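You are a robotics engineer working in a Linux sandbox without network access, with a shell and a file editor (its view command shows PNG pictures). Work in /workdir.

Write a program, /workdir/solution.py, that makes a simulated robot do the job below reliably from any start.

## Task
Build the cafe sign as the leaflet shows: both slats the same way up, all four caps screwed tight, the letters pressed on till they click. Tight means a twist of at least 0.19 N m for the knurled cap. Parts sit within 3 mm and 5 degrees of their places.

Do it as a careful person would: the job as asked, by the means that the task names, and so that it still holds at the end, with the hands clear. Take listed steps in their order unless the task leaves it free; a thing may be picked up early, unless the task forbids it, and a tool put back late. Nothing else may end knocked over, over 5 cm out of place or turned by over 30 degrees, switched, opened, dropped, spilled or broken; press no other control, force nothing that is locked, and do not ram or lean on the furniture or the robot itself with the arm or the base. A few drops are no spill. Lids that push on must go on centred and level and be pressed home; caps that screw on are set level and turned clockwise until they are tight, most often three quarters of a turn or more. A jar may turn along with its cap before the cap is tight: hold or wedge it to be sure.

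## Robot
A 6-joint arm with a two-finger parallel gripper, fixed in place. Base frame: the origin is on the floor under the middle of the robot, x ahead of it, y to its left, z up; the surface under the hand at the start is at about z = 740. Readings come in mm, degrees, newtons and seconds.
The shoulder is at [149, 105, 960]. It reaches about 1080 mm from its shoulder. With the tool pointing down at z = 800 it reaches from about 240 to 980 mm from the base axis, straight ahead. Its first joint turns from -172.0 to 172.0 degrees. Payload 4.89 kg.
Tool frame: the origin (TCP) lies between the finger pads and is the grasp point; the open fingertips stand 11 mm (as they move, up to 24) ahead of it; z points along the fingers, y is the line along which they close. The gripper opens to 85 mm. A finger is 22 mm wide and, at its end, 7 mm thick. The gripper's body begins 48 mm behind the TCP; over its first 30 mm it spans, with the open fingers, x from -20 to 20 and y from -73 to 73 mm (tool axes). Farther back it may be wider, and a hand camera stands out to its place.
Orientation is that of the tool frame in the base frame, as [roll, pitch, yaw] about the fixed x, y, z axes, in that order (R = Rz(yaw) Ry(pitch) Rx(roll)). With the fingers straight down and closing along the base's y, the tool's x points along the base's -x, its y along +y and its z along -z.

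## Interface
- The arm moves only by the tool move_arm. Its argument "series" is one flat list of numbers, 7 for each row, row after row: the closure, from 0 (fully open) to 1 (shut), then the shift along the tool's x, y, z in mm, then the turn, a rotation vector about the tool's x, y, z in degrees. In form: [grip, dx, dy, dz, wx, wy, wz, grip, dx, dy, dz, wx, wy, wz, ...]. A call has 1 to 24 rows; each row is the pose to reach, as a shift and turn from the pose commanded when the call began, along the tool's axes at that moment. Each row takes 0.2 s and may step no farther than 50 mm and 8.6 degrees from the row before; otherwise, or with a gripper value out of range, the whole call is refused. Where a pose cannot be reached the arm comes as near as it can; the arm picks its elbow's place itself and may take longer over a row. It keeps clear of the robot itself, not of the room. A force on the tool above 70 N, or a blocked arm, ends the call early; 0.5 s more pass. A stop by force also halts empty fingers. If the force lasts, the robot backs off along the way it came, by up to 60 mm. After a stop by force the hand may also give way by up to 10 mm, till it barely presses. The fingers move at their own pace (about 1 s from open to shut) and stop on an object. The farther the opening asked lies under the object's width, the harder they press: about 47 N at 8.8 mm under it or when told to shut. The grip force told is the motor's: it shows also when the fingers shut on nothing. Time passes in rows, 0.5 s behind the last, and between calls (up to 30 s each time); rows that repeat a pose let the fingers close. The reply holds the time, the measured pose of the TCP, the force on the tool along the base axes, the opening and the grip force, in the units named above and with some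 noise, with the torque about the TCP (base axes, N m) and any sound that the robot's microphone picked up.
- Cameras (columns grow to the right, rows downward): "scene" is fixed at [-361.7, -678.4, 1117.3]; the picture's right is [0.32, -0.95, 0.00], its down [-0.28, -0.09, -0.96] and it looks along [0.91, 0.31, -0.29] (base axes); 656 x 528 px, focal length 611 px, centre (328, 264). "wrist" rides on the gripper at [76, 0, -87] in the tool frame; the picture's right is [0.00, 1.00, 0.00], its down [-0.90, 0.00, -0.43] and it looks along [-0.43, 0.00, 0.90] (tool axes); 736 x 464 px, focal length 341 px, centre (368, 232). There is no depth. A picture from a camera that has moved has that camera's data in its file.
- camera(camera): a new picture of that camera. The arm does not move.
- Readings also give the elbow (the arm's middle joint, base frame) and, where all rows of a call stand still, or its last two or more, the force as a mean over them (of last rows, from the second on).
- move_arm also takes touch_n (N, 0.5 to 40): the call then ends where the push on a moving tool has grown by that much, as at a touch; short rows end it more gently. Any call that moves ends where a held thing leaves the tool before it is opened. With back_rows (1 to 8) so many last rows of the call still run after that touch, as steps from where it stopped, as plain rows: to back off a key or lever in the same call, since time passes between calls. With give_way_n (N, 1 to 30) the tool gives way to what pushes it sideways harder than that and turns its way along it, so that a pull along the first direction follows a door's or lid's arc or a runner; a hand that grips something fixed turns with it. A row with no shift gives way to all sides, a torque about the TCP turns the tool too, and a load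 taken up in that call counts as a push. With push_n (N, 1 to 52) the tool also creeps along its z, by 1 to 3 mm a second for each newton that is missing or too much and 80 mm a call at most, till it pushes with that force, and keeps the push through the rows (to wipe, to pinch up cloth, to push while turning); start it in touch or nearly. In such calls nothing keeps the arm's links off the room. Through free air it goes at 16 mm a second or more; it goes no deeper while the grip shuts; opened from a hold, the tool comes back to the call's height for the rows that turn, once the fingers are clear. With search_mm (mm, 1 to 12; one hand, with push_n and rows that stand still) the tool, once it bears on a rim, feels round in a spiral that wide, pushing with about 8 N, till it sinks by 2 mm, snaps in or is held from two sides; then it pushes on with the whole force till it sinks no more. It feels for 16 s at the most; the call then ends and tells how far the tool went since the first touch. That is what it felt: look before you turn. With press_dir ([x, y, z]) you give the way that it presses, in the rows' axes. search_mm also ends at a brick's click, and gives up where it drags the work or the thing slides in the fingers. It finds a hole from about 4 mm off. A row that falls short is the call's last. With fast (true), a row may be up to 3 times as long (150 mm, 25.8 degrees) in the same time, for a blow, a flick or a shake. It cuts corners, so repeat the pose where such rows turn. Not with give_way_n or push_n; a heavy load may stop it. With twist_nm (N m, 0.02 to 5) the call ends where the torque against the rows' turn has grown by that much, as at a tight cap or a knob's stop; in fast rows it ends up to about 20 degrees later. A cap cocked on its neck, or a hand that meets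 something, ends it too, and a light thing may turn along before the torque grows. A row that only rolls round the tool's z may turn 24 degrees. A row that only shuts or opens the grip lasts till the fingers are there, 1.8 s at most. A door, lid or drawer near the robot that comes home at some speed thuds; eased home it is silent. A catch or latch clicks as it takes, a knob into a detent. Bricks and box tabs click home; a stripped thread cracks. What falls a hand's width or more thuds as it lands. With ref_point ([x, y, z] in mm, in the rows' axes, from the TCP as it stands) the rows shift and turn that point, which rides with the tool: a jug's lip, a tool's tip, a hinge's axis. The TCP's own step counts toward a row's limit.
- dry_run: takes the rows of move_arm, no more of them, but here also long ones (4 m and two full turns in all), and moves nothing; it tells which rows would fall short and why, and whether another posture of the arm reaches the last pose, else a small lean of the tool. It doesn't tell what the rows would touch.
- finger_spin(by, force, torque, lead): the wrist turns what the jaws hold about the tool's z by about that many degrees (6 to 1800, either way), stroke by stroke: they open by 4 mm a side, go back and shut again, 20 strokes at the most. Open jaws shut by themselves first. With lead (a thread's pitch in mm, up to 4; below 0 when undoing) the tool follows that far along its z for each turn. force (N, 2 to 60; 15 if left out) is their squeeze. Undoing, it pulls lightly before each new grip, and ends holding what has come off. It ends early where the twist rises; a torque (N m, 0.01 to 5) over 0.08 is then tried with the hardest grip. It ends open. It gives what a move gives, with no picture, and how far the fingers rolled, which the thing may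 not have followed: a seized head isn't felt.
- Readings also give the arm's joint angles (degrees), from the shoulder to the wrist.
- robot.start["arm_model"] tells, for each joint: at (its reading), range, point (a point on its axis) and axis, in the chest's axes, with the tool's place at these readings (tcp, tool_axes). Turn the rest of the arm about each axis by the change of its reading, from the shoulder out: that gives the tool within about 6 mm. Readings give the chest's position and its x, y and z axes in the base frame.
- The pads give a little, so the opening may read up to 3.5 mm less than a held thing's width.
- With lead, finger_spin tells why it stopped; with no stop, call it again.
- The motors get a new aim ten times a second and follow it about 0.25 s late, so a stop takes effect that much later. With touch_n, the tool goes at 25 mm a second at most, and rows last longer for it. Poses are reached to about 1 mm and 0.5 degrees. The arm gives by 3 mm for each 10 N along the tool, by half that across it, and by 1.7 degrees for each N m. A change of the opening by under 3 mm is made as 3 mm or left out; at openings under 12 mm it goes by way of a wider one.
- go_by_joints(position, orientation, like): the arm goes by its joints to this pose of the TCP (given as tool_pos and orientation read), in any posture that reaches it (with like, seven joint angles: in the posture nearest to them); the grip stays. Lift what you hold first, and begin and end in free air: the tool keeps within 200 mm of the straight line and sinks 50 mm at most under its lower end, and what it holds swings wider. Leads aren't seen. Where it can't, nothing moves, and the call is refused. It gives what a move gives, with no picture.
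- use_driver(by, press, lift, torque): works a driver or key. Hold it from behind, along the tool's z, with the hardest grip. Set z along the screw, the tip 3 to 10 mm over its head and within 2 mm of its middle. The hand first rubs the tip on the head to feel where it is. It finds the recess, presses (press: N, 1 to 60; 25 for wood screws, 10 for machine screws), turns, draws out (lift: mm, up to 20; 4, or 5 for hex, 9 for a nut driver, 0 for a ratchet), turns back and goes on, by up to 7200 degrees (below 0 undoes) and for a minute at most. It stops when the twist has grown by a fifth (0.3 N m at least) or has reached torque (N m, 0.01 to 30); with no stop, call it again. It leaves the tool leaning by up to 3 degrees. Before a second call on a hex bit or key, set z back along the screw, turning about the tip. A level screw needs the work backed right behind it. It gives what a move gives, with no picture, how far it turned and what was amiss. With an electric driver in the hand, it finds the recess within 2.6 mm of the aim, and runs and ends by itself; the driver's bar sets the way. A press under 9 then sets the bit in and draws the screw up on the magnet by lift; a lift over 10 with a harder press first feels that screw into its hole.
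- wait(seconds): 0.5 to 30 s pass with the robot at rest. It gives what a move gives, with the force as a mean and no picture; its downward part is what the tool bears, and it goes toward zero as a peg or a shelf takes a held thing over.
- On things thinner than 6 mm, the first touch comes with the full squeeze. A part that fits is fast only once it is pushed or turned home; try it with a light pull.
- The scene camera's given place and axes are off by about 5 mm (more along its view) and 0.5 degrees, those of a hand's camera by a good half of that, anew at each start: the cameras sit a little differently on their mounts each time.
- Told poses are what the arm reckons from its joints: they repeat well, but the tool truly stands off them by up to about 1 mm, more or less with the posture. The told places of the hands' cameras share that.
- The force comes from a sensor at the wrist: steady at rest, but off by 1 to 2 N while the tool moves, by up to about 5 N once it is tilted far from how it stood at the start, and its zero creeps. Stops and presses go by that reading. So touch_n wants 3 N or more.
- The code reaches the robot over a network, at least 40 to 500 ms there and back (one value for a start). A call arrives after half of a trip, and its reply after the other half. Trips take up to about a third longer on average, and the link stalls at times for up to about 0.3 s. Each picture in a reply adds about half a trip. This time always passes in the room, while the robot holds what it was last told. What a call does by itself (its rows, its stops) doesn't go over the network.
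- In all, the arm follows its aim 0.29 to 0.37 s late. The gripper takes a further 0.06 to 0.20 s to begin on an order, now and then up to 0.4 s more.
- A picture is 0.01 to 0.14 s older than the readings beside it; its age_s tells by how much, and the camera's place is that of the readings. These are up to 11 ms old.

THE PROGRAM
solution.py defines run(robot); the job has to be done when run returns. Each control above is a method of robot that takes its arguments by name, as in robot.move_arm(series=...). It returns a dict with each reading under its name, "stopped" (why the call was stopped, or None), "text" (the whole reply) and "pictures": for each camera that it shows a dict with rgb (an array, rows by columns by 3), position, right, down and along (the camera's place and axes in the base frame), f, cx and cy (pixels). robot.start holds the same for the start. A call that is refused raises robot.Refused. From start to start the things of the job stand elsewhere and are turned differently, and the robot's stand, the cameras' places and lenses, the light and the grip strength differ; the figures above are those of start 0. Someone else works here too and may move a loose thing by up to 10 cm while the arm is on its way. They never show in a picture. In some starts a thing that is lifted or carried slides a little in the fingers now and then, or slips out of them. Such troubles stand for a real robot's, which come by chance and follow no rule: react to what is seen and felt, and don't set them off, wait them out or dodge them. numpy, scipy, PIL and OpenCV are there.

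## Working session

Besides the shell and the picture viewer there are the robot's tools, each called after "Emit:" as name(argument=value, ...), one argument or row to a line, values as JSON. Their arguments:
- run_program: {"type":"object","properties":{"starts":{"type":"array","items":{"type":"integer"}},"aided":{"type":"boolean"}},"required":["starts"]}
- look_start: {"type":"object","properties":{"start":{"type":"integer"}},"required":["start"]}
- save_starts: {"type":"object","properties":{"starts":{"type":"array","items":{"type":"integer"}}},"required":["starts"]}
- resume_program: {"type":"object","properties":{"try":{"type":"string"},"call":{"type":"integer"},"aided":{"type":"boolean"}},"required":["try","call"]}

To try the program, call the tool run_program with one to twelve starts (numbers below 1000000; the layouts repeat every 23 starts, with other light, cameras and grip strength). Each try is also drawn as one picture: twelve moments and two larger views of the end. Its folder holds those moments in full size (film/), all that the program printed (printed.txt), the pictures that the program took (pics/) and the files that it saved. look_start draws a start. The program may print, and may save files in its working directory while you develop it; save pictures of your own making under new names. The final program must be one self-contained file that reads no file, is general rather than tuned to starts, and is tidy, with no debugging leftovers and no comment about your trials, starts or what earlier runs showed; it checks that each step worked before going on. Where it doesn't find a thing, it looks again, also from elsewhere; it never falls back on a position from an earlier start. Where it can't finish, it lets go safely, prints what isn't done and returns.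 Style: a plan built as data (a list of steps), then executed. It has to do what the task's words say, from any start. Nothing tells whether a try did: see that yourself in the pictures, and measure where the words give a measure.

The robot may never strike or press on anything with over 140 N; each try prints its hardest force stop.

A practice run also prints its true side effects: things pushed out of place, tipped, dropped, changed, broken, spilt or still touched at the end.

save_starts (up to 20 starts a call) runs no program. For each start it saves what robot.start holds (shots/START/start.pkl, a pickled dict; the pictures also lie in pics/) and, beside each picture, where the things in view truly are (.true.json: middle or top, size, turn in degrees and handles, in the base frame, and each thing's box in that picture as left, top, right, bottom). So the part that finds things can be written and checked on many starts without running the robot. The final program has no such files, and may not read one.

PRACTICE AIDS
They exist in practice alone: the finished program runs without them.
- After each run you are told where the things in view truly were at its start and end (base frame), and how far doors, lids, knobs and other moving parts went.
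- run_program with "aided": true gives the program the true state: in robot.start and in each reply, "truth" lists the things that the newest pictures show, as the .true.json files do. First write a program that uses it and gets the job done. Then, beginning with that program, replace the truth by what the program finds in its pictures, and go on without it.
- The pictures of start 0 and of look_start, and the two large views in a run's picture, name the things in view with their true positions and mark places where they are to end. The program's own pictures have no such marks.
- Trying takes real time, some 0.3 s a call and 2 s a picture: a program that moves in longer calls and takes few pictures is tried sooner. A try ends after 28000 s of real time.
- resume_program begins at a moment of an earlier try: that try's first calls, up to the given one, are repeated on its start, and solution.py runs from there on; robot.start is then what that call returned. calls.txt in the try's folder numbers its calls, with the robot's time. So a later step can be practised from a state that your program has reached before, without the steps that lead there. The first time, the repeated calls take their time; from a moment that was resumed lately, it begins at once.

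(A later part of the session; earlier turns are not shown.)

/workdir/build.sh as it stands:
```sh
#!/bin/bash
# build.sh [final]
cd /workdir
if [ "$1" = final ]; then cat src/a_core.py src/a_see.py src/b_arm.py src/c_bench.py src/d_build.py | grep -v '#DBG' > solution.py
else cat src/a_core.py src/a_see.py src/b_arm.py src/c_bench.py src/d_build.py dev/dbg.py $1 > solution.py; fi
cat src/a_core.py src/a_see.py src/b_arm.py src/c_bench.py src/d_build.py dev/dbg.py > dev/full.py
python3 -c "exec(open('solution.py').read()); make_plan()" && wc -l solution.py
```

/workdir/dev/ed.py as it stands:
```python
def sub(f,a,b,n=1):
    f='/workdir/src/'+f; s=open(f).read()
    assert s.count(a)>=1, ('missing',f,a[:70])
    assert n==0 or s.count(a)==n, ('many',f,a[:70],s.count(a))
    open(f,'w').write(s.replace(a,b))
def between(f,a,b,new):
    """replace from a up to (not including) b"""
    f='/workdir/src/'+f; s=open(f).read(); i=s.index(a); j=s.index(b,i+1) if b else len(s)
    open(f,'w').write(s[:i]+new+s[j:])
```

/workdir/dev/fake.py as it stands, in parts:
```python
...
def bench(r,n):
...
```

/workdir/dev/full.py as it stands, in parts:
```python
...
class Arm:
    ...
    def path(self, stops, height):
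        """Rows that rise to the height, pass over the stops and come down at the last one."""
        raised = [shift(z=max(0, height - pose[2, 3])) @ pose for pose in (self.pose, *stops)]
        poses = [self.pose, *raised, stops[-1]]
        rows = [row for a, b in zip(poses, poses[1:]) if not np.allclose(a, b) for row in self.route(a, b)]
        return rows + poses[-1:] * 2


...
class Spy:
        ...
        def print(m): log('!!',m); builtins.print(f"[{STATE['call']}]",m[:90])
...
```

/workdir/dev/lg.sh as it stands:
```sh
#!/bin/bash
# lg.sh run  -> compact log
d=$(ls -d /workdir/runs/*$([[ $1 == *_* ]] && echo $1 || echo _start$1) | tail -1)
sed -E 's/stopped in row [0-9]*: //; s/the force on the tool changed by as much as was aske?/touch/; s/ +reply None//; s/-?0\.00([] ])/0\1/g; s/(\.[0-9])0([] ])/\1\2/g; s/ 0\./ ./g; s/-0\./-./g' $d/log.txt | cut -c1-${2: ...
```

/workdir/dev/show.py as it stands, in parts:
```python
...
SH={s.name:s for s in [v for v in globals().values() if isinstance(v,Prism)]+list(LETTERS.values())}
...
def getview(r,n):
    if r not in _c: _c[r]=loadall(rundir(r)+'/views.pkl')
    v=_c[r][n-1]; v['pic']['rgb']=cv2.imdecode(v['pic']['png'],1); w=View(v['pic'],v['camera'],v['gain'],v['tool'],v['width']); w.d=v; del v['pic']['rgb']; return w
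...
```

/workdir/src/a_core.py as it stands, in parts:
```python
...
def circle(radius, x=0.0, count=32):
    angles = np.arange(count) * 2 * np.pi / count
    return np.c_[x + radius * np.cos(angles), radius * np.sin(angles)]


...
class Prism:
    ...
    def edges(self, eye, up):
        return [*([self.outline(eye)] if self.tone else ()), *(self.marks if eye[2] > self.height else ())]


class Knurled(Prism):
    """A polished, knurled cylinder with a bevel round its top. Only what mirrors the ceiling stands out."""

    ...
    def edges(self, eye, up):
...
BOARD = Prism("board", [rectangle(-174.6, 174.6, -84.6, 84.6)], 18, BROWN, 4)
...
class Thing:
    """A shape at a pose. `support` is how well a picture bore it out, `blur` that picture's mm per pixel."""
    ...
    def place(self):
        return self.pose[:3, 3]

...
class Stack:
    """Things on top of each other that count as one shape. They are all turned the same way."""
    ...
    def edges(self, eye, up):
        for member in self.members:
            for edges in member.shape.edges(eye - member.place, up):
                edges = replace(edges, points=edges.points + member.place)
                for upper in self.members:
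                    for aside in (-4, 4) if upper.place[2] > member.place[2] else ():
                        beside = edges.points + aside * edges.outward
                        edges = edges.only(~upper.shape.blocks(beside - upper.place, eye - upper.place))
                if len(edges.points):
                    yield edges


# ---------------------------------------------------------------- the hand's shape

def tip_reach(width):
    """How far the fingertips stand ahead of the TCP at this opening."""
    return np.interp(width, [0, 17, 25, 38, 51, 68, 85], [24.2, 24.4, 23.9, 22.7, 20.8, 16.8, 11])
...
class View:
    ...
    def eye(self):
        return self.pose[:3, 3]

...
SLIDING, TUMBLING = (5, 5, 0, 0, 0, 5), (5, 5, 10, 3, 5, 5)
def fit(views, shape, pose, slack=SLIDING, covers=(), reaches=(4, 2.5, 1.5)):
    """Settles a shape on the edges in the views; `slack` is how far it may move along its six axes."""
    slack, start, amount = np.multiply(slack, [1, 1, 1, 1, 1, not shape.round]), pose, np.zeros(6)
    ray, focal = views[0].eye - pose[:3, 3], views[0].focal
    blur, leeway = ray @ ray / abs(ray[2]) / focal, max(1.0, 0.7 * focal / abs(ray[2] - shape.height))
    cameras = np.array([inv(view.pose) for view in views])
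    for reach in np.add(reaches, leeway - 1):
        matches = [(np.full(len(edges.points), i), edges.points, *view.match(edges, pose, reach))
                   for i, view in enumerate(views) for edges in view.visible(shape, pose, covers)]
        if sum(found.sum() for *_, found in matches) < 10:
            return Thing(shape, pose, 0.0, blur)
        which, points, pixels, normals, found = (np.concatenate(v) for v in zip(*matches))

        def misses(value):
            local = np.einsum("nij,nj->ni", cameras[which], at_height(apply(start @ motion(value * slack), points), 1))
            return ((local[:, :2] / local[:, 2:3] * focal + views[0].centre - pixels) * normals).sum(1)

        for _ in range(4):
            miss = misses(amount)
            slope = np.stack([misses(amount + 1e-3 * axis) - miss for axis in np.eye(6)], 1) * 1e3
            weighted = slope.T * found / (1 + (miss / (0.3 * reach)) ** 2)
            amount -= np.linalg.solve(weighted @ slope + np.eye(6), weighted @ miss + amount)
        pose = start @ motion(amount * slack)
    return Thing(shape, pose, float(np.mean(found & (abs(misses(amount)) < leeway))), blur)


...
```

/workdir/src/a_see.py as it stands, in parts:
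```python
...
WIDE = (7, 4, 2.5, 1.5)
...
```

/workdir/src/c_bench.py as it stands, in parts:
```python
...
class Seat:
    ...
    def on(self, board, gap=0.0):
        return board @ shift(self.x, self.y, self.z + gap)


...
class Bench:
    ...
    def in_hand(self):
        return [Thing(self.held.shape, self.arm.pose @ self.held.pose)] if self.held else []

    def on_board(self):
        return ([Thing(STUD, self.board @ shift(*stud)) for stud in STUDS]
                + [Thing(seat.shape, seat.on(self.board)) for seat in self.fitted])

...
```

Emit:
run_program(
  starts=[48,57,53,65,59,67,55,50,70,77],
)

```text
start 48: the program ran to its end; ended at 1060 s after 555 calls; force stops 0; side effects: none; picture: runs/021_start48/film.png
truly, at the start (base frame, mm): sign backboard middle [587.0, 700.0, 766.0], turned 125.0 degrees; sign spacer middle [674.0, 482.0, 750.0], turned -150.0 degrees; sign spacer middle [806.0, 554.0, 750.0], turned 126.0 degrees; sign spacer middle [908.0, 351.0, 750.0], turned -173.0 degrees; sign spacer middle [643.0, 245.0, 750.0], turned -22.0 degrees; teal arrow slat middle [293.0, 866.0, 758.0], turned 44.0 degrees; white letter slat middle [351.0, 807.0, 761.0], turned 48.0 degrees; knurled cap middle [915.0, 250.0, 748.0], turned -55.0 degrees; knurled cap middle [795.0, 495.0, 748.0], turned -37.0 degrees; knurled cap middle [797.0, 288.0, 748.0], turned 15.0 degrees; knurled cap middle [802.0, 435.0, 748.0], turned 118.0 degrees; raised f letter middle [915.0, 537.0, 747.0], turned 66.0 degrees; raised e letter middle [470.0, 484.0, 747.0], turned 100.0 degrees; raised c letter middle [608.0, 412.0, 747.0], turned -161.0 degrees; raised a letter middle [817.0, 357.0, 747.0], turned -42.0 degrees
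truly, at the end (base frame, mm): sign backboard middle [559.0, 662.0, 766.0], turned 135.0 degrees; sign spacer middle [627.0, 539.0, 768.0], turned -148.0 degrees; sign spacer middle [684.0, 596.0, 768.0], turned 59.0 degrees; teal arrow slat middle [531.0, 635.0, 780.0], turned -45.0 degrees; white letter slat middle [587.0, 691.0, 783.0], turned -45.0 degrees; knurled cap middle [627.0, 539.0, 791.0], turned -31.0 degrees; knurled cap middle [683.0, 595.0, 791.0], turned -17.0 degrees; knurled cap middle [436.0, 730.0, 791.0], turned 45.0 degrees; knurled cap middle [492.0, 786.0, 791.0], turned 33.0 degrees; raised f letter middle [605.0, 673.0, 790.0], turned -45.0 degrees; raised e letter middle [640.0, 638.0, 790.0], turned -45.0 degrees; raised c letter middle [534.0, 744.0, 790.0], turned -46.0 degrees; raised a letter middle [569.0, 709.0, 790.0], turned -45.0 degrees
[555] The sign is built.

start 57: the program ran to its end; ended at 1385 s after 709 calls; force stops 0; side effects: none; picture: runs/021_start57/film.png
truly, at the start (base frame, mm): sign backboard middle [672.0, 671.0, 766.0], turned -37.0 degrees; sign spacer middle [952.0, 300.0, 750.0], turned -48.0 degrees; sign spacer middle [815.0, 274.0, 750.0], turned 0.0 degrees; sign spacer middle [474.0, 528.0, 750.0], turned 25.0 degrees; sign spacer middle [691.0, 327.0, 750.0], turned -137.0 degrees; teal arrow slat middle [380.0, 884.0, 758.0], turned 45.0 degrees; white letter slat middle [419.0, 812.0, 761.0], turned 47.0 degrees; knurled cap middle [521.0, 614.0, 748.0], turned -114.0 degrees; knurled cap middle [763.0, 379.0, 748.0], turned -1.0 degrees; knurled cap middle [874.0, 397.0, 748.0], turned -123.0 degrees; knurled cap middle [853.0, 503.0, 748.0], turned 105.0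 degrees; raised f letter middle [679.0, 257.0, 747.0], turned -27.0 degrees; raised e letter middle [763.0, 212.0, 747.0], turned -122.0 degrees; raised c letter middle [618.0, 411.0, 747.0], turned -99.0 degrees; raised a letter middle [897.0, 169.0, 747.0], turned 71.0 degrees
truly, at the end (base frame, mm): sign backboard middle [613.0, 633.0, 766.0], turned -39.0 degrees; sign spacer middle [693.0, 517.0, 768.0], turned -7.0 degrees; sign spacer middle [743.0, 580.0, 768.0], turned 75.0 degrees; sign spacer middle [533.0, 749.0, 768.0], turned -11.0 degrees; sign spacer middle [482.0, 688.0, 768.0], turned -107.0 degrees; teal arrow slat middle [587.0, 603.0, 780.0], turned -39.0 degrees; white letter slat middle [638.0, 665.0, 783.0], turned -39.0 degrees; knurled cap middle [693.0, 517.0, 791.0], turned -116.0 degrees; knurled cap middle [743.0, 579.0, 791.0], turned 75.0 degrees; knurled cap middle [533.0, 750.0, 791.0], turned -142.0 degrees; knurled cap middle [483.0, 688.0, 791.0], turned 125.0 degrees; raised f letter middle [658.0, 650.0, 791.0], turned -39.0 degrees; raised e letter middle [696.0, 618.0, 791.0], turned -38.0 degrees; raised c letter middle [580.0, 712.0, 791.0], turned -39.0 degrees; raised a letter middle [619.0, 681.0, 791.0], turned -39.0 degrees
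[485] Setback: no cap was found where the hand can take it
[604] Setback: the arm was stopped on its way (stopped in row 13: the held thing left the tool; 
[709] The sign is built.

start 53: the program ran to its end; ended at 1699 s after 719 calls; force stops 0; side effects: none; picture: runs/021_start53/film.png
truly, at the start (base frame, mm): sign backboard middle [417.0, 565.0, 766.0], turned 6.0 degrees; sign spacer middle [756.0, 321.0, 750.0], turned -166.0 degrees; sign spacer middle [944.0, 592.0, 750.0], turned -49.0 degrees; sign spacer middle [499.0, 296.0, 750.0], turned 172.0 degrees; sign spacer middle [524.0, 347.0, 750.0], turned 148.0 degrees; teal arrow slat middle [274.0, 920.0, 758.0], turned 44.0 degrees; white letter slat middle [332.0, 832.0, 761.0], turned 42.0 degrees; knurled cap middle [609.0, 377.0, 748.0], turned 156.0 degrees; knurled cap middle [704.0, 448.0, 748.0], turned -6.0 degrees; knurled cap middle [699.0, 534.0, 748.0], turned 155.0 degrees; knurled cap middle [833.0, 600.0, 748.0], turned -171.0 degrees; raised f letter middle [650.0, 298.0, 747.0], turned 58.0 degrees; raised e letter middle [801.0, 477.0, 747.0], turned 124.0 degrees; raised c letter middle [627.0, 701.0, 747.0], turned 161.0 degrees; raised a letter middle [760.0, 423.0, 747.0], turned -120.0 degrees
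truly, at the end (base frame, mm): sign backboard middle [418.0, 564.0, 766.0], turned 6.0 degrees; sign spacer middle [288.0, 510.0, 768.0], turned -126.0 degrees; sign spacer middle [281.0, 589.0, 768.0], turned -157.0 degrees; teal arrow slat middle [423.0, 523.0, 780.0], turned 6.0 degrees; white letter slat middle [415.0, 603.0, 783.0], turned 6.0 degrees; knurled cap middle [288.0, 510.0, 791.0], turned 178.0 degrees; knurled cap middle [280.0, 590.0, 791.0], turned -41.0 degrees; knurled cap middle [549.0, 617.0, 791.0], turned 53.0 degrees; knurled cap middle [557.0, 537.0, 791.0], turned -155.0 degrees; raised f letter middle [440.0, 606.0, 790.0], turned 5.0 degrees; raised e letter middle [490.0, 611.0, 790.0], turned 6.0 degrees; raised c letter middle [341.0, 595.0, 790.0], turned 6.0 degrees; raised a letter middle [390.0, 601.0, 790.0], turned 6.0 degrees
[404] Setback: the fingers did not get the cap
[719] The sign is built.

start 65: the program ran to its end; ended at 2142 s after 971 calls; force stops 0; side effects: none; picture: runs/021_start65/film.png
truly, at the start (base frame, mm): sign backboard middle [390.0, 511.0, 766.0], turned -132.0 degrees; sign spacer middle [696.0, 588.0, 750.0], turned 103.0 degrees; sign spacer middle [666.0, 328.0, 750.0], turned -119.0 degrees; sign spacer middle [622.0, 377.0, 750.0], turned -156.0 degrees; sign spacer middle [943.0, 566.0, 750.0], turned -127.0 degrees; teal arrow slat middle [340.0, 824.0, 758.0], turned 46.0 degrees; white letter slat middle [388.0, 747.0, 761.0], turned 42.0 degrees; knurled cap middle [810.0, 131.0, 748.0], turned 177.0 degrees; knurled cap middle [609.0, 247.0, 748.0], turned 30.0 degrees; knurled cap middle [737.0, 338.0, 748.0], turned 137.0 degrees; knurled cap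 middle [639.0, 424.0, 748.0], turned 30.0 degrees; raised f letter middle [586.0, 334.0, 747.0], turned -118.0 degrees; raised e letter middle [740.0, 420.0, 747.0], turned 154.0 degrees; raised c letter middle [607.0, 700.0, 747.0], turned 11.0 degrees; raised a letter middle [789.0, 527.0, 747.0], turned 6.0 degrees
truly, at the end (base frame, mm): sign backboard middle [390.0, 510.0, 766.0], turned -129.0 degrees; sign spacer middle [335.0, 380.0, 768.0], turned 117.0 degrees; sign spacer middle [445.0, 639.0, 768.0], turned -135.0 degrees; sign spacer middle [273.0, 430.0, 768.0], turned -122.0 degrees; sign spacer middle [506.0, 589.0, 768.0], turned -62.0 degrees; teal arrow slat middle [421.0, 484.0, 780.0], turned 51.0 degrees; white letter slat middle [360.0, 535.0, 783.0], turned 51.0 degrees; knurled cap middle [336.0, 380.0, 791.0], turned -159.0 degrees; knurled cap middle [506.0, 589.0, 791.0], turned 107.0 degrees; knurled cap middle [274.0, 430.0, 791.0], turned 108.0 degrees; knurled cap middle [444.0, 640.0, 791.0], turned -52.0 degrees; raised f letter middle [375.0, 555.0, 790.0], turned 50.0 degrees; raised e letter middle [407.0, 593.0, 790.0], turned 51.0 degrees; raised c letter middle [312.0, 478.0, 790.0], turned 50.0 degrees; raised a letter middle [344.0, 516.0, 790.0], turned 51.0 degrees
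[328] Setback: the teal slat is not seen in its place
[390] Setback: the teal slat is not seen in its place
[448] Setback: the teal slat is not seen in its place
[515] Setback: the teal slat is not seen in its place
[622] Setback: the fingers did not get the cap
[964] Setback: not seen in place: teal slat
[971] The sign is built.

start 59: the program ran to its end; ended at 1245 s after 582 calls; force stops 0; side effects: none; picture: runs/021_start59/film.png
truly, at the start (base frame, mm): sign backboard middle [411.0, 512.0, 766.0], turned -93.0 degrees; sign spacer middle [653.0, 306.0, 750.0], turned 160.0 degrees; sign spacer middle [685.0, 357.0, 750.0], turned 10.0 degrees; sign spacer middle [505.0, 244.0, 750.0], turned 142.0 degrees; sign spacer middle [643.0, 407.0, 750.0], turned 144.0 degrees; teal arrow slat middle [340.0, 897.0, 758.0], turned 45.0 degrees; white letter slat middle [372.0, 821.0, 761.0], turned 47.0 degrees; knurled cap middle [688.0, 461.0, 748.0], turned -147.0 degrees; knurled cap middle [920.0, 198.0, 748.0], turned 106.0 degrees; knurled cap middle [573.0, 742.0, 748.0], turned -105.0 degrees; knurled cap middle [848.0, 335.0, 748.0], turned 72.0 degrees; raised f letter middle [796.0, 238.0, 747.0], turned -55.0 degrees; raised e letter middle [693.0, 588.0, 747.0], turned 39.0 degrees; raised c letter middle [648.0, 679.0, 747.0], turned 139.0 degrees; raised a letter middle [947.0, 542.0, 747.0], turned 12.0 degrees
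truly, at the end (base frame, mm): sign backboard middle [409.0, 510.0, 766.0], turned -93.0 degrees; sign spacer middle [363.0, 378.0, 768.0], turned 30.0 degrees; sign spacer middle [444.0, 374.0, 768.0], turned 165.0 degrees; teal arrow slat middle [450.0, 509.0, 780.0], turned 87.0 degrees; white letter slat middle [369.0, 512.0, 783.0], turned 87.0 degrees; knurled cap middle [363.0, 377.0, 791.0], turned 133.0 degrees; knurled cap middle [443.0, 374.0, 791.0], turned 140.0 degrees; knurled cap middle [456.0, 643.0, 791.0], turned -35.0 degrees; knurled cap middle [376.0, 647.0, 791.0], turned 42.0 degrees; raised f letter middle [371.0, 537.0, 790.0], turned 87.0 degrees; raised e letter middle [373.0, 587.0, 790.0], turned 87.0 degrees; raised c letter middle [365.0, 437.0, 790.0], turned 87.0 degrees; raised a letter middle [368.0, 487.0, 790.0], turned 87.0 degrees
[130] Setback: the fingers did not get the spacer
[582] The sign is built.

start 67: the program ran to its end; ended at 1325 s after 724 calls; force stops 0; side effects: none; picture: runs/021_start67/film.png
truly, at the start (base frame, mm): sign backboard middle [565.0, 471.0, 766.0], turned -143.0 degrees; sign spacer middle [817.0, 310.0, 750.0], turned 32.0 degrees; sign spacer middle [703.0, 40.0, 750.0], turned -116.0 degrees; sign spacer middle [593.0, 289.0, 750.0], turned -10.0 degrees; sign spacer middle [721.0, 316.0, 750.0], turned 136.0 degrees; teal arrow slat middle [359.0, 771.0, 758.0], turned 43.0 degrees; white letter slat middle [417.0, 714.0, 761.0], turned 45.0 degrees; knurled cap middle [930.0, 160.0, 748.0], turned 142.0 degrees; knurled cap middle [438.0, 284.0, 748.0], turned -77.0 degrees; knurled cap middle [751.0, 218.0, 748.0], turned 110.0 degrees; knurled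 cap middle [606.0, 61.0, 748.0], turned 45.0 degrees; raised f letter middle [883.0, 127.0, 747.0], turned -114.0 degrees; raised e letter middle [604.0, 198.0, 747.0], turned 18.0 degrees; raised c letter middle [1028.0, 381.0, 747.0], turned -159.0 degrees; raised a letter middle [842.0, 178.0, 747.0], turned -35.0 degrees
truly, at the end (base frame, mm): sign backboard middle [564.0, 470.0, 766.0], turned -143.0 degrees; sign spacer middle [480.0, 357.0, 768.0], turned 7.0 degrees; sign spacer middle [696.0, 519.0, 768.0], turned -163.0 degrees; teal arrow slat middle [587.0, 438.0, 780.0], turned 37.0 degrees; white letter slat middle [540.0, 501.0, 783.0], turned 37.0 degrees; knurled cap middle [432.0, 421.0, 791.0], turned 110.0 degrees; knurled cap middle [648.0, 583.0, 791.0], turned -157.0 degrees; knurled cap middle [696.0, 519.0, 791.0], turned -61.0 degrees; knurled cap middle [480.0, 357.0, 791.0], turned 75.0 degrees; raised f letter middle [560.0, 516.0, 790.0], turned 37.0 degrees; raised e letter middle [600.0, 546.0, 790.0], turned 36.0 degrees; raised c letter middle [479.0, 457.0, 790.0], turned 37.0 degrees; raised a letter middle [520.0, 486.0, 790.0], turned 36.0 degrees
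[310] Setback: the arm was stopped on its way (stopped in row 6: the held thing left the tool; t
[349] Setback: the fingers did not get the cap
[473] Setback: the arm was stopped on its way (stopped in row 13: the held thing left the tool; 
[724] The sign is built.

start 55: the program ran to its end; ended at 1411 s after 728 calls; force stops 0; side effects: none; picture: runs/021_start55/film.png
truly, at the start (base frame, mm): sign backboard middle [403.0, 627.0, 766.0], turned -136.0 degrees; sign spacer middle [694.0, 272.0, 750.0], turned 155.0 degrees; sign spacer middle [627.0, 705.0, 750.0], turned 20.0 degrees; sign spacer middle [564.0, 513.0, 750.0], turned 114.0 degrees; sign spacer middle [590.0, 449.0, 750.0], turned 139.0 degrees; teal arrow slat middle [320.0, 946.0, 758.0], turned 42.0 degrees; white letter slat middle [365.0, 878.0, 761.0], turned 44.0 degrees; knurled cap middle [408.0, 468.0, 748.0], turned -138.0 degrees; knurled cap middle [816.0, 273.0, 748.0], turned -114.0 degrees; knurled cap middle [855.0, 329.0, 748.0], turned -7.0 degrees; knurled cap middle [472.0, 447.0, 748.0], turned -109.0 degrees; raised f letter middle [845.0, 605.0, 747.0], turned -140.0 degrees; raised e letter middle [803.0, 521.0, 747.0], turned -8.0 degrees; raised c letter middle [733.0, 376.0, 747.0], turned 132.0 degrees; raised a letter middle [650.0, 359.0, 747.0], turned 123.0 degrees
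truly, at the end (base frame, mm): sign backboard middle [405.0, 628.0, 766.0], turned -135.0 degrees; sign spacer middle [281.0, 562.0, 768.0], turned -155.0 degrees; sign spacer middle [471.0, 752.0, 768.0], turned -23.0 degrees; sign spacer middle [338.0, 504.0, 768.0], turned 128.0 degrees; sign spacer middle [528.0, 696.0, 768.0], turned -78.0 degrees; teal arrow slat middle [434.0, 601.0, 780.0], turned 45.0 degrees; white letter slat middle [376.0, 656.0, 783.0], turned 45.0 degrees; knurled cap middle [529.0, 696.0, 791.0], turned -28.0 degrees; knurled cap middle [472.0, 752.0, 791.0], turned -178.0 degrees; knurled cap middle [282.0, 561.0, 791.0], turned -38.0 degrees; knurled cap middle [338.0, 505.0, 791.0], turned -98.0 degrees; raised f letter middle [394.0, 674.0, 790.0], turned 45.0 degrees; raised e letter middle [429.0, 709.0, 790.0], turned 45.0 degrees; raised c letter middle [323.0, 604.0, 790.0], turned 45.0 degrees; raised a letter middle [358.0, 639.0, 790.0], turned 45.0 degrees
[55] Setback: the arm was stopped on its way (stopped in row 14: the held thing left the tool; 
[471] Setback: the arm was stopped on its way (stopped in row 5: the held thing left the tool; t
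[595] Setback: the arm was stopped on its way (stopped in row 10: the held thing left the tool; 
[728] The sign is built.

start 50: the program ran to its end; ended at 883 s after 504 calls; force stops 0; side effects: none; picture: runs/021_start50/film.png
truly, at the start (base frame, mm): sign backboard middle [517.0, 677.0, 766.0], turned -55.0 degrees; sign spacer middle [451.0, 411.0, 750.0], turned -156.0 degrees; sign spacer middle [824.0, 301.0, 750.0], turned -95.0 degrees; sign spacer middle [856.0, 337.0, 750.0], turned -138.0 degrees; sign spacer middle [356.0, 557.0, 750.0], turned 141.0 degrees; teal arrow slat middle [245.0, 891.0, 758.0], turned 46.0 degrees; white letter slat middle [325.0, 845.0, 761.0], turned 41.0 degrees; knurled cap middle [656.0, 427.0, 748.0], turned -68.0 degrees; knurled cap middle [715.0, 267.0, 748.0], turned 99.0 degrees; knurled cap middle [732.0, 348.0, 748.0], turned 123.0 degrees; knurled cap middle [882.0, 505.0, 748.0], turned 177.0 degrees; raised f letter middle [471.0, 255.0, 747.0], turned 126.0 degrees; raised e letter middle [375.0, 381.0, 747.0], turned -21.0 degrees; raised c letter middle [804.0, 389.0, 747.0], turned -121.0 degrees; raised a letter middle [742.0, 477.0, 747.0], turned -128.0 degrees
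truly, at the end (base frame, mm): sign backboard middle [507.0, 662.0, 766.0], turned -58.0 degrees; sign spacer middle [367.0, 583.0, 750.0], turned -128.0 degrees; sign spacer middle [331.0, 654.0, 750.0], turned -41.0 degrees; sign spacer middle [856.0, 337.0, 750.0], turned -138.0 degrees; sign spacer middle [461.0, 807.0, 768.0], turned 75.0 degrees; teal arrow slat middle [245.0, 891.0, 758.0], turned 46.0 degrees; white letter slat middle [325.0, 845.0, 761.0], turned 41.0 degrees; knurled cap middle [656.0, 427.0, 748.0], turned -68.0 degrees; knurled cap middle [715.0, 267.0, 748.0], turned 99.0 degrees; knurled cap middle [732.0, 348.0, 748.0], turned 123.0 degrees; knurled cap middle [882.0, 505.0, 748.0], turned 177.0 degrees; raised f letter middle [471.0, 255.0, 747.0], turned 126.0 degrees; raised e letter middle [375.0, 381.0, 747.0], turned -21.0 degrees; raised c letter middle [804.0, 389.0, 747.0], turned -121.0 degrees; raised a letter middle [742.0, 477.0, 747.0], turned -128.0 degrees
[103] Setback: the spacer is not seen in its place
[193] Setback: the spacer does not go down on to its seat
[296] Setback: the spacer does not go down on to its seat
[399] Setback: the spacer does not go down on to its seat
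[498] Setback: the spacer does not go down on to its seat
[504] Not done: put a spacer on the upper left stud; put a spacer on the upper right stud; put a

start 70: the program ran to its end; ended at 1300 s after 626 calls; force stops 0; side effects: none; picture: runs/021_start70/film.png
truly, at the start (base frame, mm): sign backboard middle [309.0, 597.0, 766.0], turned -128.0 degrees; sign spacer middle [790.0, 340.0, 750.0], turned 160.0 degrees; sign spacer middle [553.0, 344.0, 750.0], turned 95.0 degrees; sign spacer middle [697.0, 267.0, 750.0], turned -15.0 degrees; sign spacer middle [611.0, 549.0, 750.0], turned -72.0 degrees; teal arrow slat middle [157.0, 870.0, 758.0], turned 43.0 degrees; white letter slat middle [237.0, 814.0, 761.0], turned 42.0 degrees; knurled cap middle [464.0, 434.0, 748.0], turned 79.0 degrees; knurled cap middle [408.0, 304.0, 748.0], turned 129.0 degrees; knurled cap middle [455.0, 374.0, 748.0], turned -28.0 degrees; knurled cap middle [551.0, 414.0, 748.0], turned -49.0 degrees; raised f letter middle [771.0, 580.0, 747.0], turned -120.0 degrees; raised e letter middle [732.0, 385.0, 747.0], turned -58.0 degrees; raised c letter middle [794.0, 411.0, 747.0], turned -45.0 degrees; raised a letter middle [639.0, 463.0, 747.0], turned 147.0 degrees
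truly, at the end (base frame, mm): sign backboard middle [311.0, 596.0, 766.0], turned -128.0 degrees; sign spacer middle [363.0, 727.0, 768.0], turned 146.0 degrees; sign spacer middle [195.0, 515.0, 768.0], turned 125.0 degrees; sign spacer middle [425.0, 678.0, 768.0], turned 72.0 degrees; sign spacer middle [258.0, 466.0, 768.0], turned -51.0 degrees; teal arrow slat middle [341.0, 572.0, 780.0], turned 52.0 degrees; white letter slat middle [280.0, 622.0, 783.0], turned 51.0 degrees; knurled cap middle [363.0, 727.0, 791.0], turned 49.0 degrees; knurled cap middle [426.0, 677.0, 791.0], turned -167.0 degrees; knurled cap middle [258.0, 466.0, 791.0], turned -12.0 degrees; knurled cap middle [195.0, 516.0, 791.0], turned -45.0 degrees; raised f letter middle [295.0, 641.0, 791.0], turned 51.0 degrees; raised e letter middle [326.0, 680.0, 791.0], turned 52.0 degrees; raised c letter middle [233.0, 563.0, 791.0], turned 51.0 degrees; raised a letter middle [264.0, 602.0, 791.0], turned 52.0 degrees
[201] Setback: the teal slat is not seen in its place
[626] The sign is built.

start 77: the program ran to its end; ended at 1434 s after 758 calls; force stops 0; side effects: none; picture: runs/021_start77/film.png
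truly, at the start (base frame, mm): sign backboard middle [549.0, 552.0, 766.0], turned -46.0 degrees; sign spacer middle [890.0, 408.0, 750.0], turned -101.0 degrees; sign spacer middle [736.0, 232.0, 750.0], turned -76.0 degrees; sign spacer middle [936.0, 254.0, 750.0], turned -167.0 degrees; sign spacer middle [524.0, 306.0, 750.0], turned 42.0 degrees; teal arrow slat middle [318.0, 813.0, 758.0], turned 45.0 degrees; white letter slat middle [390.0, 780.0, 761.0], turned 48.0 degrees; knurled cap middle [762.0, 428.0, 748.0], turned 137.0 degrees; knurled cap middle [666.0, 231.0, 748.0], turned -112.0 degrees; knurled cap middle [822.0, 274.0, 748.0], turned 21.0 degrees; knurled cap middle [758.0, 192.0, 748.0], turned 122.0 degrees; raised f letter middle [811.0, 387.0, 747.0], turned -170.0 degrees; raised e letter middle [475.0, 405.0, 747.0], turned -122.0 degrees; raised c letter middle [654.0, 626.0, 747.0], turned 134.0 degrees; raised a letter middle [474.0, 276.0, 747.0], turned -18.0 degrees
truly, at the end (base frame, mm): sign backboard middle [548.0, 552.0, 766.0], turned -46.0 degrees; sign spacer middle [670.0, 482.0, 768.0], turned -79.0 degrees; sign spacer middle [613.0, 427.0, 768.0], turned -133.0 degrees; teal arrow slat middle [519.0, 524.0, 780.0], turned -46.0 degrees; white letter slat middle [576.0, 580.0, 783.0], turned -46.0 degrees; knurled cap middle [483.0, 677.0, 791.0], turned 59.0 degrees; knurled cap middle [670.0, 482.0, 791.0], turned -96.0 degrees; knurled cap middle [425.0, 621.0, 791.0], turned 56.0 degrees; knurled cap middle [612.0, 427.0, 791.0], turned 158.0 degrees; raised f letter middle [594.0, 562.0, 790.0], turned -46.0 degrees; raised e letter middle [628.0, 526.0, 790.0], turned -46.0 degrees; raised c letter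 middle [525.0, 634.0, 790.0], turned -46.0 degrees; raised a letter middle [559.0, 598.0, 790.0], turned -46.0 degrees
[80] Setback: the arm was stopped on its way (stopped in row 4: the held thing left the tool; t
[372] Setback: the fingers did not get the cap
[758] The sign is built.
```

```bash
cd /workdir && export OMP_NUM_THREADS=1 OPENBLAS_NUM_THREADS=1; cat > dev/rng.sh <<'E'
#!/bin/bash
# rng.sh run from to [width]
dev/lg.sh $1 ${4:-150} | awk -v a=$2 -v b=$3 '$1>=a && $1<=b' | grep -v -E " (spin|way|spot) " | cut -d' ' -f1,3-
E
chmod +x dev/rng.sh; dev/rng.sh 50 76 104; echo; dev/rng.sh 65 312 328; echo; dev/rng.sh 70 188 210
```

```text
79 p20  lined [-.74 .41 38.01 .06 .08 -.15] [14.99 -65.89]
80 p20 touch [469.3 807.7 819.4] [0 -.3 .7] [0.06 .01 .01] 18.30
82 p21  held [0 -.01 .01 0 0 0] .98 [0.01 -.02 -.17 -.55 .26 0] .98
82 p21  gap 34.02 [0 0 .4] [0 .02 -.01]
83 p21 it sank and bears again, or is held from two sides;  [468.7 818.7 810.7] [0.8 1.3 1.5] [-.04 .1 .01] 18.30
83 p21  searched time_s: 151.0 tool_pos: [468.7, 818.7, 810.7] orientation: [-179.9, .3, 169.2] force: [0.8, 1.3, 1.5] mean force: [0.08, .29, 5.
85 p22  held [-.01 .01 .01 0 0 0] .98 [0.01 0 -.14 -.52 .19 0] .98
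85 p22  gap 25.34 [0.3 .7 .4] [-.06 .09 0]
88 p23  held [-.01 0 -.01 0 0 0] 1.0 [0 -.01 -.16 -.44 .29 0] 1.00
88 p23  board [-1.13 -1.03 .15] .59
88 p23  stud [0 0] .00
89 p23  lined [1.1 -.04 38.23 -.06 -.08 -.3] [16.03 -65.92]
90 p23 touch [468.1 806.4 819.6] [0.6 .3 .8] [-.04 .06 0] 18.30
92 p24  held [-.01 -.01 .01 0 0 0] 1.0 [0 0 -.21 -.55 .41 0] 1.00
92 p24  gap 34.23 [0.7 .2 .5] [-.02 .09 0]
93 p24 it sank and bears again, or is held from two sides;  [464.3 806.9 785.7] [0.2 .6 1.2] [-.04 .05 0] 18.30
93 p24  searched time_s: 172.2 tool_pos: [464.3, 806.9, 785.7] orientation: [-179.4, -.7, 167.9] force: [0.2, .6, 1.2] mean force: [-.22, -.4, 4.
93 p24  gap .33 [0.2 .6 1.2] [-.04 .05 0]
97 p25  board [0.16 -.64 -.04] .64
97 p25  check spacer [-2.18 -2.68 0 0 0 0] .88
100 p26  board [-.7 .3 .06] .72
100 p26  check spacer [-1.33 -2.71 0 0 0 0] .85
103 p27  board [0.89 -.07 -.01] .66
103 p27  check spacer [-2.41 -2.86 0 0 0 0] .97
103 p27 !! Setback: the spacer is not seen in its place

317 p77  lined [-.13 .34 18.18 -.12 -.01 .1] [321.7 10.51]
318 p77  gap -1.12 [0.5 .8 1.1] [0.14 -.04 .01]
322 p78  board [0.16 .53 -.1] .88
322 p78  check teal slat [-.73 -.28 -.86 1.69 -.04 .06] .99
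325 p79  board [-.36 -.05 -.15] .88
325 p79  check teal slat [-.18 .02 -.76 1.78 .01 .2] 1.00
328 p80  board [-.1 -.05 .13] .85
328 p80  check teal slat [-.2 .68 -.95 -1.64 -.03 -.02] 1.00
328 p80 !! Setback: the teal slat is not seen in its place

190 p39  lined [-.1 .55 18.29 .31 .16 .01] [286.22 -.12]
191 p39 touch [341.0 572.3 787.2] [-.8 .2 .4] [-.08 -.14 .03] 51.60
191 p39  gap .19 [-.8 .2 .4] [-.08 -.14 .03]
195 p40  board [0.09 -.02 .16] .93
195 p40  check teal slat [-.12 .26 .39 1.55 0 -.02] 1.00
198 p41  board [0.04 .28 -.1] 1.00
198 p41  check teal slat [-.24 .22 .42 1.54 .04 .08] 1.00
201 p42  board [-.27 .26 .07] .97
201 p42  check teal slat [-.09 -.07 .28 -1.78 .12 .06] 1.00
201 p42 !! Setback: the teal slat is not seen in its place
204 p42 STEP lay the teal slat on the lower studs
```

```bash
cd /workdir && export OMP_NUM_THREADS=1 OPENBLAS_NUM_THREADS=1; dev/rng.sh 50 20 78 130; python3 dev/show.py 3 0.42 50:20 50:25 50:27
```

```text
24 p8 leaflet [0.64 1.13 .23 -.45 1.28 .02] .90
24 p8  slat teal slat [248.52 893.83 16.0 0 0 46.02] 1.00
24 p8  slat white slat [328.7 846.54 16.0 0 0 41.14] .99
24 p8 survey 8 [520.37 678.2 0 0 0 -54.9] [[teal slat 249.0 894.0 1.0] [white slat 329.0 847.0 .99] [letter F 474.0 253.0 .9] 
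24 p8 STEP calibrate the wrist camera
46 p15 cal 235 [3.4 -1.18 -1.68 .14 -.15 .02 .32] .22
46 p15 cal 243 [3.27 -1.27 -2.06 .12 -.12 -.04 .3] .22
46 p15 STEP choose the top of the sign
49 p16  board [-1.46 -3.91 -.02] 1.00
49 p16 STEP have all studs within reach
49 p16  pull [-66.53 3.2 -166.25 -88.01] [561.17 543.67 18.0] [-3.29 -14.63 0] 180.00
59 p17  board [1.49 -7.18 -1.28] .67
59 p17 STEP put a spacer on the upper left stud
62 p18  approach spacer [360.6 558.43 0] 0 [[spacer [-3.73 -.56 0] 1.0]]
67 p19  gripped 0 18.3 38.2 [-.08 .43 0] 1.0 [297.06 .33]
70 p20  held [0.01 -.03 .01 0 0 0] .91 [0.03 -.04 -.13 -.45 .21 0] .91
70 p20  board [-.24 .77 .05] .60
70 p20  stud [0 0] .00
```

View /workdir/dev/a.jpg

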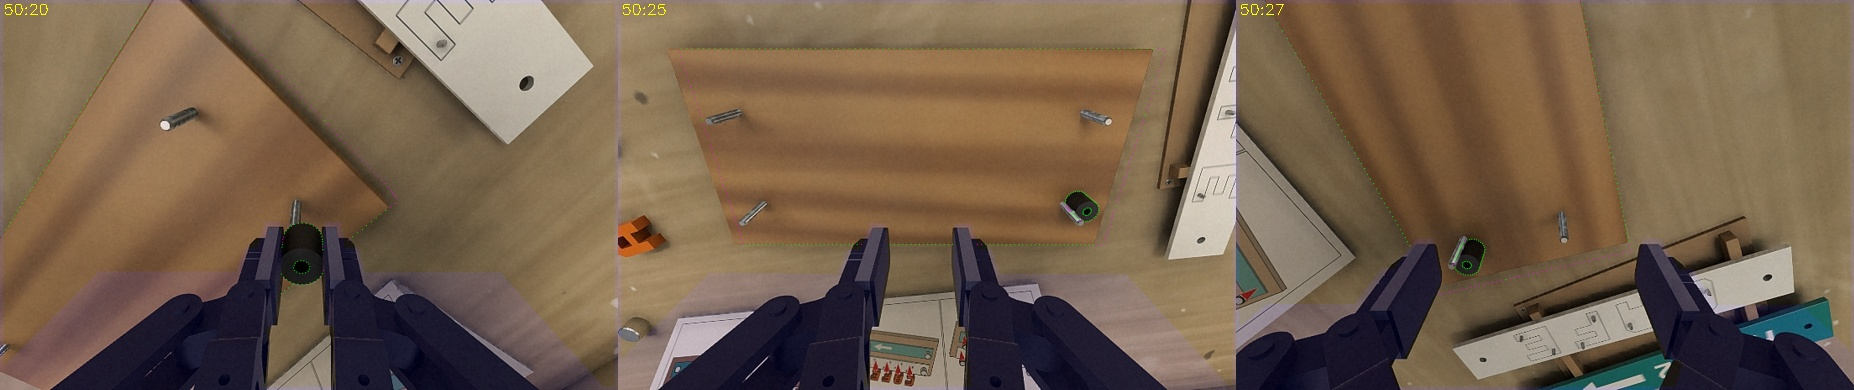

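```bash
cd /workdir && export OMP_NUM_THREADS=1 OPENBLAS_NUM_THREADS=1; for a in "53 396 404" "65 614 622" "59 122 130" "67 341 349" "77 364 372"; do dev/rng.sh $a 130; done; echo; dev/rng.sh 57 380 520 200 | grep -v -E "stroke|leaflet|slat  |board|held" | cut -c1-140
```

```text
396 p89  board [-.59 -.21 -.4] .96
396 p89  check cap [-.05 .64 0 0 0 0] .96
396 p89 STEP set a cap on the lower left stud
399 p90  approach cap [609.22 377.21 0] 0 [[cap [-.59 -.92 0] 1.0]]
404 p91  gripped 0 13.2 .1 [0 0 0] 0 [263.2 -3.05]
404 p91 !! Setback: the fingers did not get the cap
614 p143  board [0.24 .01 .24] .82
614 p143  check cap [0.27 -.46 0 0 0 0] .88
614 p143 STEP set a cap on the upper right stud
617 p144  approach cap [640 421.38 0] 0 [[cap [-.13 .88 0] 1.0]]
622 p145  gripped 0 12.8 .1 [0 0 0] 0 [209.37 4.92]
622 p145 !! Setback: the fingers did not get the cap
122 p28  board [-.66 .94 .09] .81
122 p28  check spacer [1.62 -.91 0 0 0 0] .82
122 p28 STEP put a spacer on the lower right stud
125 p29  approach spacer [653.27 306.94 0] 0 [[spacer [-.17 -.71 0] 1.0]]
130 p30  gripped 0 5.9 .1 [0 0 0] 0 [261.43 4.47]
130 p30 !! Setback: the fingers did not get the spacer
341 p66  examine cap [606.3 61.5 8.0] [[606.53 60.59 8.23] [-.01 -.03 1.0] .94]
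344 p67  approach cap [606.53 60.59 0] 0 [[cap [-.02 .62 0] 1.0]]
349 p68  gripped 0 12.8 .1 [0 0 0] 0 [380.35 -2.53]
349 p68 !! Setback: the fingers did not get the cap
364 p78  board [-.41 -.07 .05] .92
364 p78  check cap [0.68 -.23 0 0 0 0] .94
364 p78 STEP set a cap on the upper right stud
367 p79  approach cap [822.91 274.29 0] 0 [[cap [-.21 -.25 0] .81]]
372 p80  gripped 0 13.2 .1 [0 0 0] 0 [114.74 0]
372 p80 !! Setback: the fingers did not get the cap

396 p77 the torque grew by the amount asked; the commanded p [482.0 687.6 806.7] [-.9 -1.0 1.5] [-.01 -.02 -.21] 24.10
397 p77 the twist at the wrist rose to the torque asked for [481.8 687.5 806.9] [-.1 .2 -.3] [-.05 .02 -.03] 36.40
401 p78  check cap [0.26 .28 0 0 0 0] .73
401 p78 STEP set a cap on the lower right stud
404 p79  approach cap [509.77 602.84 0] 45.0 []
410 p81  approach cap [506.6 596.56 0] 45.0 []
416 p83  approach cap [506.58 596.53 0] 45.0 []
422 p85  approach cap [506.97 596.75 0] 45.0 []
428 p87  approach cap [506.52 596.57 0] 45.0 []
434 p89  approach cap [506.88 596.75 0] 45.0 []
440 p91  approach cap [506.66 596.61 0] 45.0 []
446 p93  approach cap [506.66 596.85 0] 45.0 []
452 p95  approach cap [506.73 596.55 0] 45.0 []
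458 p97  approach cap [506.76 596.75 0] 45.0 []
464 p99  approach cap [506.26 596.79 0] 45.0 []
470 p101  approach cap [506.94 596.72 0] 45.0 []
476 p103  approach cap [506.63 596.58 0] 45.0 []
482 p105  approach cap [506.67 596.98 0] 45.0 []
485 p106 !! Setback: no cap was found where the hand can take it
488 p106 STEP set a cap on the lower right stud
500 p110  examine cap [506.82 596.81 8.0] [[506.3 596.23 8.98] [0.02 -.02 1.0] .91]
503 p111  approach cap [506.3 596.23 0] 0 [[cap [-.42 .22 0] .98]]
508 p112  gripped 0 24.5 46.2 [0.47 .39 0] .98 [183.44 6.67]
520 p113  lined [-.53 .44 13.24 .19 .23 -.01] [103.45 21.08]
```

```bash
cd /workdir && export OMP_NUM_THREADS=1 OPENBLAS_NUM_THREADS=1; python3 dev/show.py 4 0.3 53:90 53:91 59:29 59:30 77:80 57:81 57:111 57:112; dev/rng.sh 53 405 560 110 | grep -E "examine|approach|STEP|survey" | head -20
```

```text
407 p91 STEP set a cap on the lower left stud
419 p95  examine cap [608.63 376.29 8.0] None
434 p100  examine cap [569.34 292.06 15.0] [[569.45 291.44 9.08] [-.01 -.01 1.0] .95]
447 p104  examine cap [569.45 291.44 8.0] [[569.73 291.36 8.59] [0.01 -.02 1.0] .94]
450 p105  approach cap [569.73 291.36 0] 0 [[cap [-.12 .23 0] .96]]
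464 p108 STEP screw the lower left cap tight
492 p110 STEP set a cap on the lower right stud
504 p114  examine cap [833.75 600.33 8.0] [[833.0 599.93 8.53] [0.01 .02 1.0] .93]
507 p115  approach cap [833.0 599.93 0] 22.5 [[cap [0.42 -.29 0] .98]]
527 p120  examine cap [698.98 523.48 8.0] [[699.48 523.78 8.61] [-.01 -.02 1.0] .91]
530 p121  approach cap [699.48 523.78 0] 0 [[cap [0.08 -.04 0] .85]]
547 p125 STEP screw the lower right cap tight
```

View /workdir/dev/a.jpg

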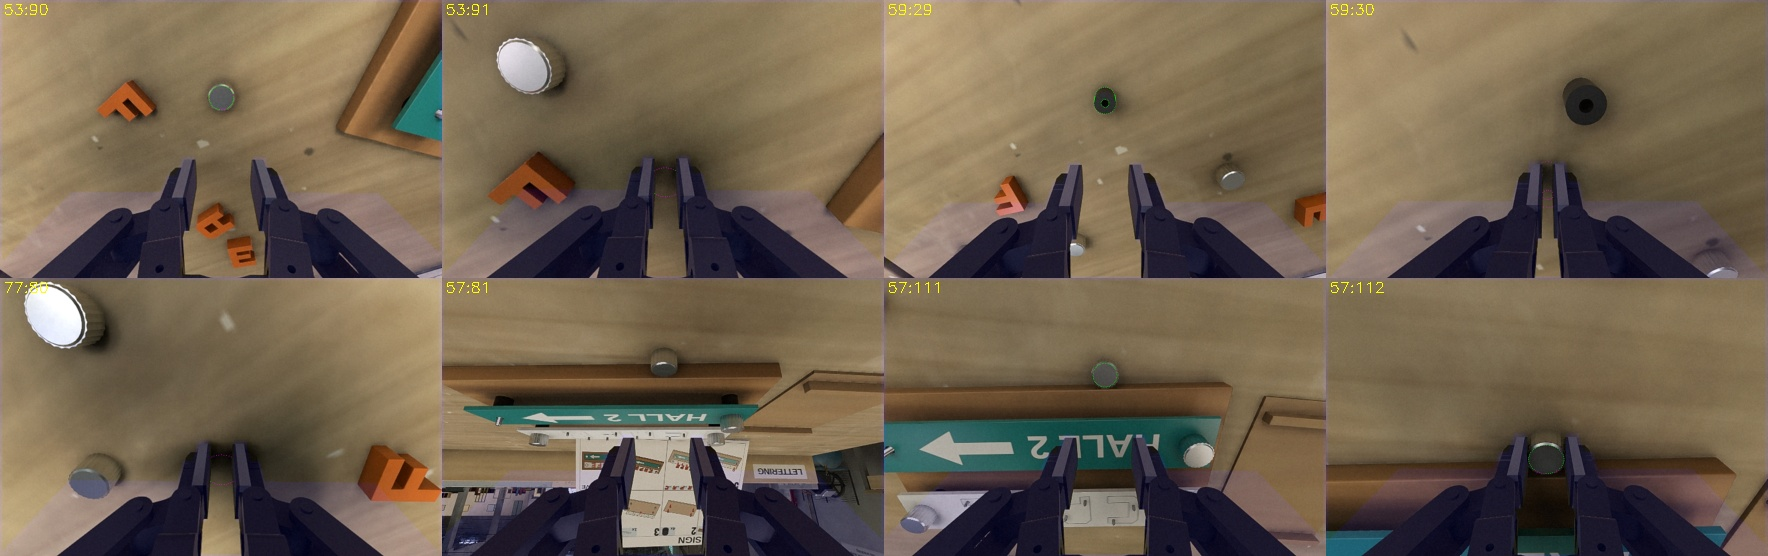

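```bash
cd /workdir && export OMP_NUM_THREADS=1 OPENBLAS_NUM_THREADS=1; cat > /tmp/e.py <<'E'
exec(open('/workdir/dev/ed.py').read())
sub('a_core.py','''    return Thing(shape, pose, float(np.mean(found & (abs(misses(amount)) < leeway))), blur)
''','''    return Thing(shape, pose, shape.support(found & (abs(misses(amount)) < leeway), normals), blur)
''')
sub('a_core.py','''*(self.marks if eye[2] > self.height else ())]
''','''*(self.marks if eye[2] > self.height else ())]

    def support(self, matched, normals):
        return matched.mean()
''')
sub('a_core.py','''                if len(edges.points):
                    yield edges
''','''                if len(edges.points):
                    yield edges

    def support(self, matched, normals):
        """The share of matched edges in the direction that has the lowest: long edges alone fix no place."""
        weights = (normals @ circle(1).T) ** 8
        return ((matched @ weights + 3) / (weights.sum(0) + 3)).min()
''')
E
python3 /tmp/e.py; ./build.sh; cat > /tmp/t.py <<'E'
exec(open('dev/fake.py').read())
import os
log=lambda *a:None
def one(r):
    out=[]
    for l in open(f'runs/{r}/log.txt'):
        w=l.split()
        if w[3] not in ('board','held'): continue
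        n=int(w[2][1:])
        if out and out[-1][1]==n: continue
        if r=='021_start50' and n>27: break
        v=getview(r,n); b=bench(r,n)
        if v.d['held']: b.held=Thing(SH[v.d['held'][0]],v.d['held'][1])
        slats=[Thing(s.shape,s.on(np.eye(4))) for s in b.fitted if not s.shape.small]
        s=fit([v],Stack([Thing(BOARD,np.eye(4)),*slats]),b.board,SLIDING,b.on_board()+b.in_hand()+b.loose,WIDE)
        out.append((r[9:],n,s.support,v.d['held'] and v.d['held'][0],v.d['tool'][2,3]))
    return out
from multiprocessing import Pool
cv2.setNumThreads(1)
rs=[os.path.basename(os.path.dirname(f)) for f in sorted(glob.glob('runs/021*/views.pkl')+glob.glob('runs/016*/views.pkl'))]
R=sum(Pool(2).map(one,rs),[]); print(len(R),np.histogram([x[2] for x in R],np.arange(0,1.01,.1))[0])
print(' | '.join(f'{a}:{n} {s:.2f} {h} z{z:.0f}' for a,n,s,h,z in R if s<.5))
E
python3 /tmp/t.py
```

```text
1708 solution.py
685 [ 11  35  30  22  45  71 109 119 127 116]
10:16 0.40 None z159 | 10:21 0.18 None z159 | 10:25 0.18 None z160 | 11:16 0.43 None z162 | 11:17 0.00 None z161 | 11:20 0.00 None z159 | 11:22 0.25 None z160 | 11:23 0.27 None z160 | 11:28 0.25 None z160 | 11:33 0.26 None z157 | 11:37 0.34 None z160 | 11:43 0.29 None z160 | 11:47 0.18 white slat z160 | 11:49 0.25 white slat z160 | 11:51 0.27 white slat z160 | 11:55 0.27 white slat z160 | 11:57 0.21 white slat z160 | 11:59 0.44 white slat z58 | 11:63 0.21 teal slat z78 | 11:79 0.39 cap z91 | 11:80 0.24 cap z160 | 11:82 0.27 cap z160 | 11:83 0.41 cap z91 | 11:84 0.28 cap z160 | 11:85 0.38 cap z91 | 11:86 0.27 cap z160 | 11:89 0.36 cap z93 | 11:90 0.25 cap z160 | 11:91 0.33 cap z94 | 11:92 0.26 cap z160 | 11:93 0.36 cap z94 | 11:94 0.25 cap z160 | 11:97 0.39 cap z94 | 11:98 0.25 cap z159 | 11:99 0.34 cap z94 | 11:100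 0.25 cap z160 | 11:101 0.34 cap z91 | 11:102 0.27 cap z160 | 15:16 0.14 None z158 | 15:20 0.38 spacer z80 | 15:21 0.16 None z159 | 15:25 0.14 None z160 | 15:29 0.14 None z159 | 15:33 0.14 None z161 | 15:36 0.49 white slat z75 | 15:37 0.27 white slat z61 | 5:16 0.25 None z161 | 5:20 0.17 None z160 | 5:24 0.14 None z159 | 5:29 0.15 None z159 | 5:33 0.15 None z160 | 5:42 0.49 None z159 | 5:50 0.43 None z160 | 5:52 0.42 None z159 | 5:57 0.43 None z160 | 5:59 0.43 None z160 | 5:63 0.50 None z160 | 6:16 0.23 None z160 | 6:19 0.36 spacer z94 | 6:20 0.50 spacer z79 | 6:21 0.21 None z161 | 6:25 0.15 None z160 | 6:28 0.42 spacer z91 | 6:30 0.20 None z160 | 6:34 0.21 None z160 | 6:40 0.19 white slat z58 | 6:68 0.38 None z100 | 6:69 0.41 None z160 | 6:72 0.46 cap z94 | 6:73 0.45 cap z160 | 6:74 0.49 cap z91 | 6:75 0.38 cap z159 | 6:79 0.48 cap z94 | 6:82 0.45 None z100 | 6:87 0.50 None z159 | 6:107 0.41 letter F z89 | 6:113 0.45 letter E z90 | 48:17 0.07 None z160 | 48:44 0.23 white slat z77 | 50:17 0.09 None z160 | 50:20 0.11 spacer z93 | 50:21 0.09 spacer z79 | 50:22 0.12 spacer z70 | 50:23 0.10 spacer z93 | 50:24 0.13 spacer z79 | 50:25 0.07 None z160 | 50:26 0.10 None z120 | 50:27 0.09 None z120 | 53:76 0.23 teal slat z78 | 55:63 0.10 white slat z77 | 55:65 0.09 white slat z76 | 55:67 0.11 white slat z77 | 55:83 0.49 None z160 | 55:107 0.47 None z160 | 55:109 0.48 None z160 | 55:113 0.45 None z160 | 55:128 0.33 None z160 | 55:134 0.39 None z160 | 55:138 0.49 None z160 | 55:140 0.48 None z160 | 57:16 0.37 None z159 | 57:17 0.05 None z161 | 57:19 0.50 None z161 | 57:20 0.12 None z160 | 57:23 0.09 None z160 | 57:26 0.18 None z161 | 57:28 0.34 None z160 | 57:38 0.27 None z157 | 57:48 0.13 None z161 | 57:140 0.42 letter F z90 | 57:144 0.34 letter E z89 | 57:145 0.28 letter E z73 | 59:16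 0.14 None z159 | 59:20 0.14 None z160 | 59:24 0.14 None z159 | 59:28 0.16 None z160 | 59:39 0.15 None z160 | 59:57 0.49 cap z79 | 59:66 0.49 None z160 | 59:70 0.49 None z160 | 59:76 0.39 None z160 | 59:82 0.33 None z160 | 59:86 0.40 None z160 | 59:90 0.50 None z160 | 59:92 0.47 None z160 | 65:16 0.48 None z162 | 65:19 0.34 spacer z93 | 65:20 0.16 None z160 | 65:23 0.43 spacer z93 | 65:25 0.47 None z160 | 65:29 0.15 None z160 | 65:69 0.16 None z159 | 65:73 0.27 white slat z62 | 67:31 0.46 spacer z92 | 67:48 0.50 None z160 | 67:53 0.45 None z159 | 67:55 0.48 None z160 | 67:85 0.50 None z161 | 70:76 0.48 None z99 | 77:16 0.33 None z160 | 77:21 0.14 None z160 | 77:50 0.17 None z160 | 77:64 0.19 None z160
```

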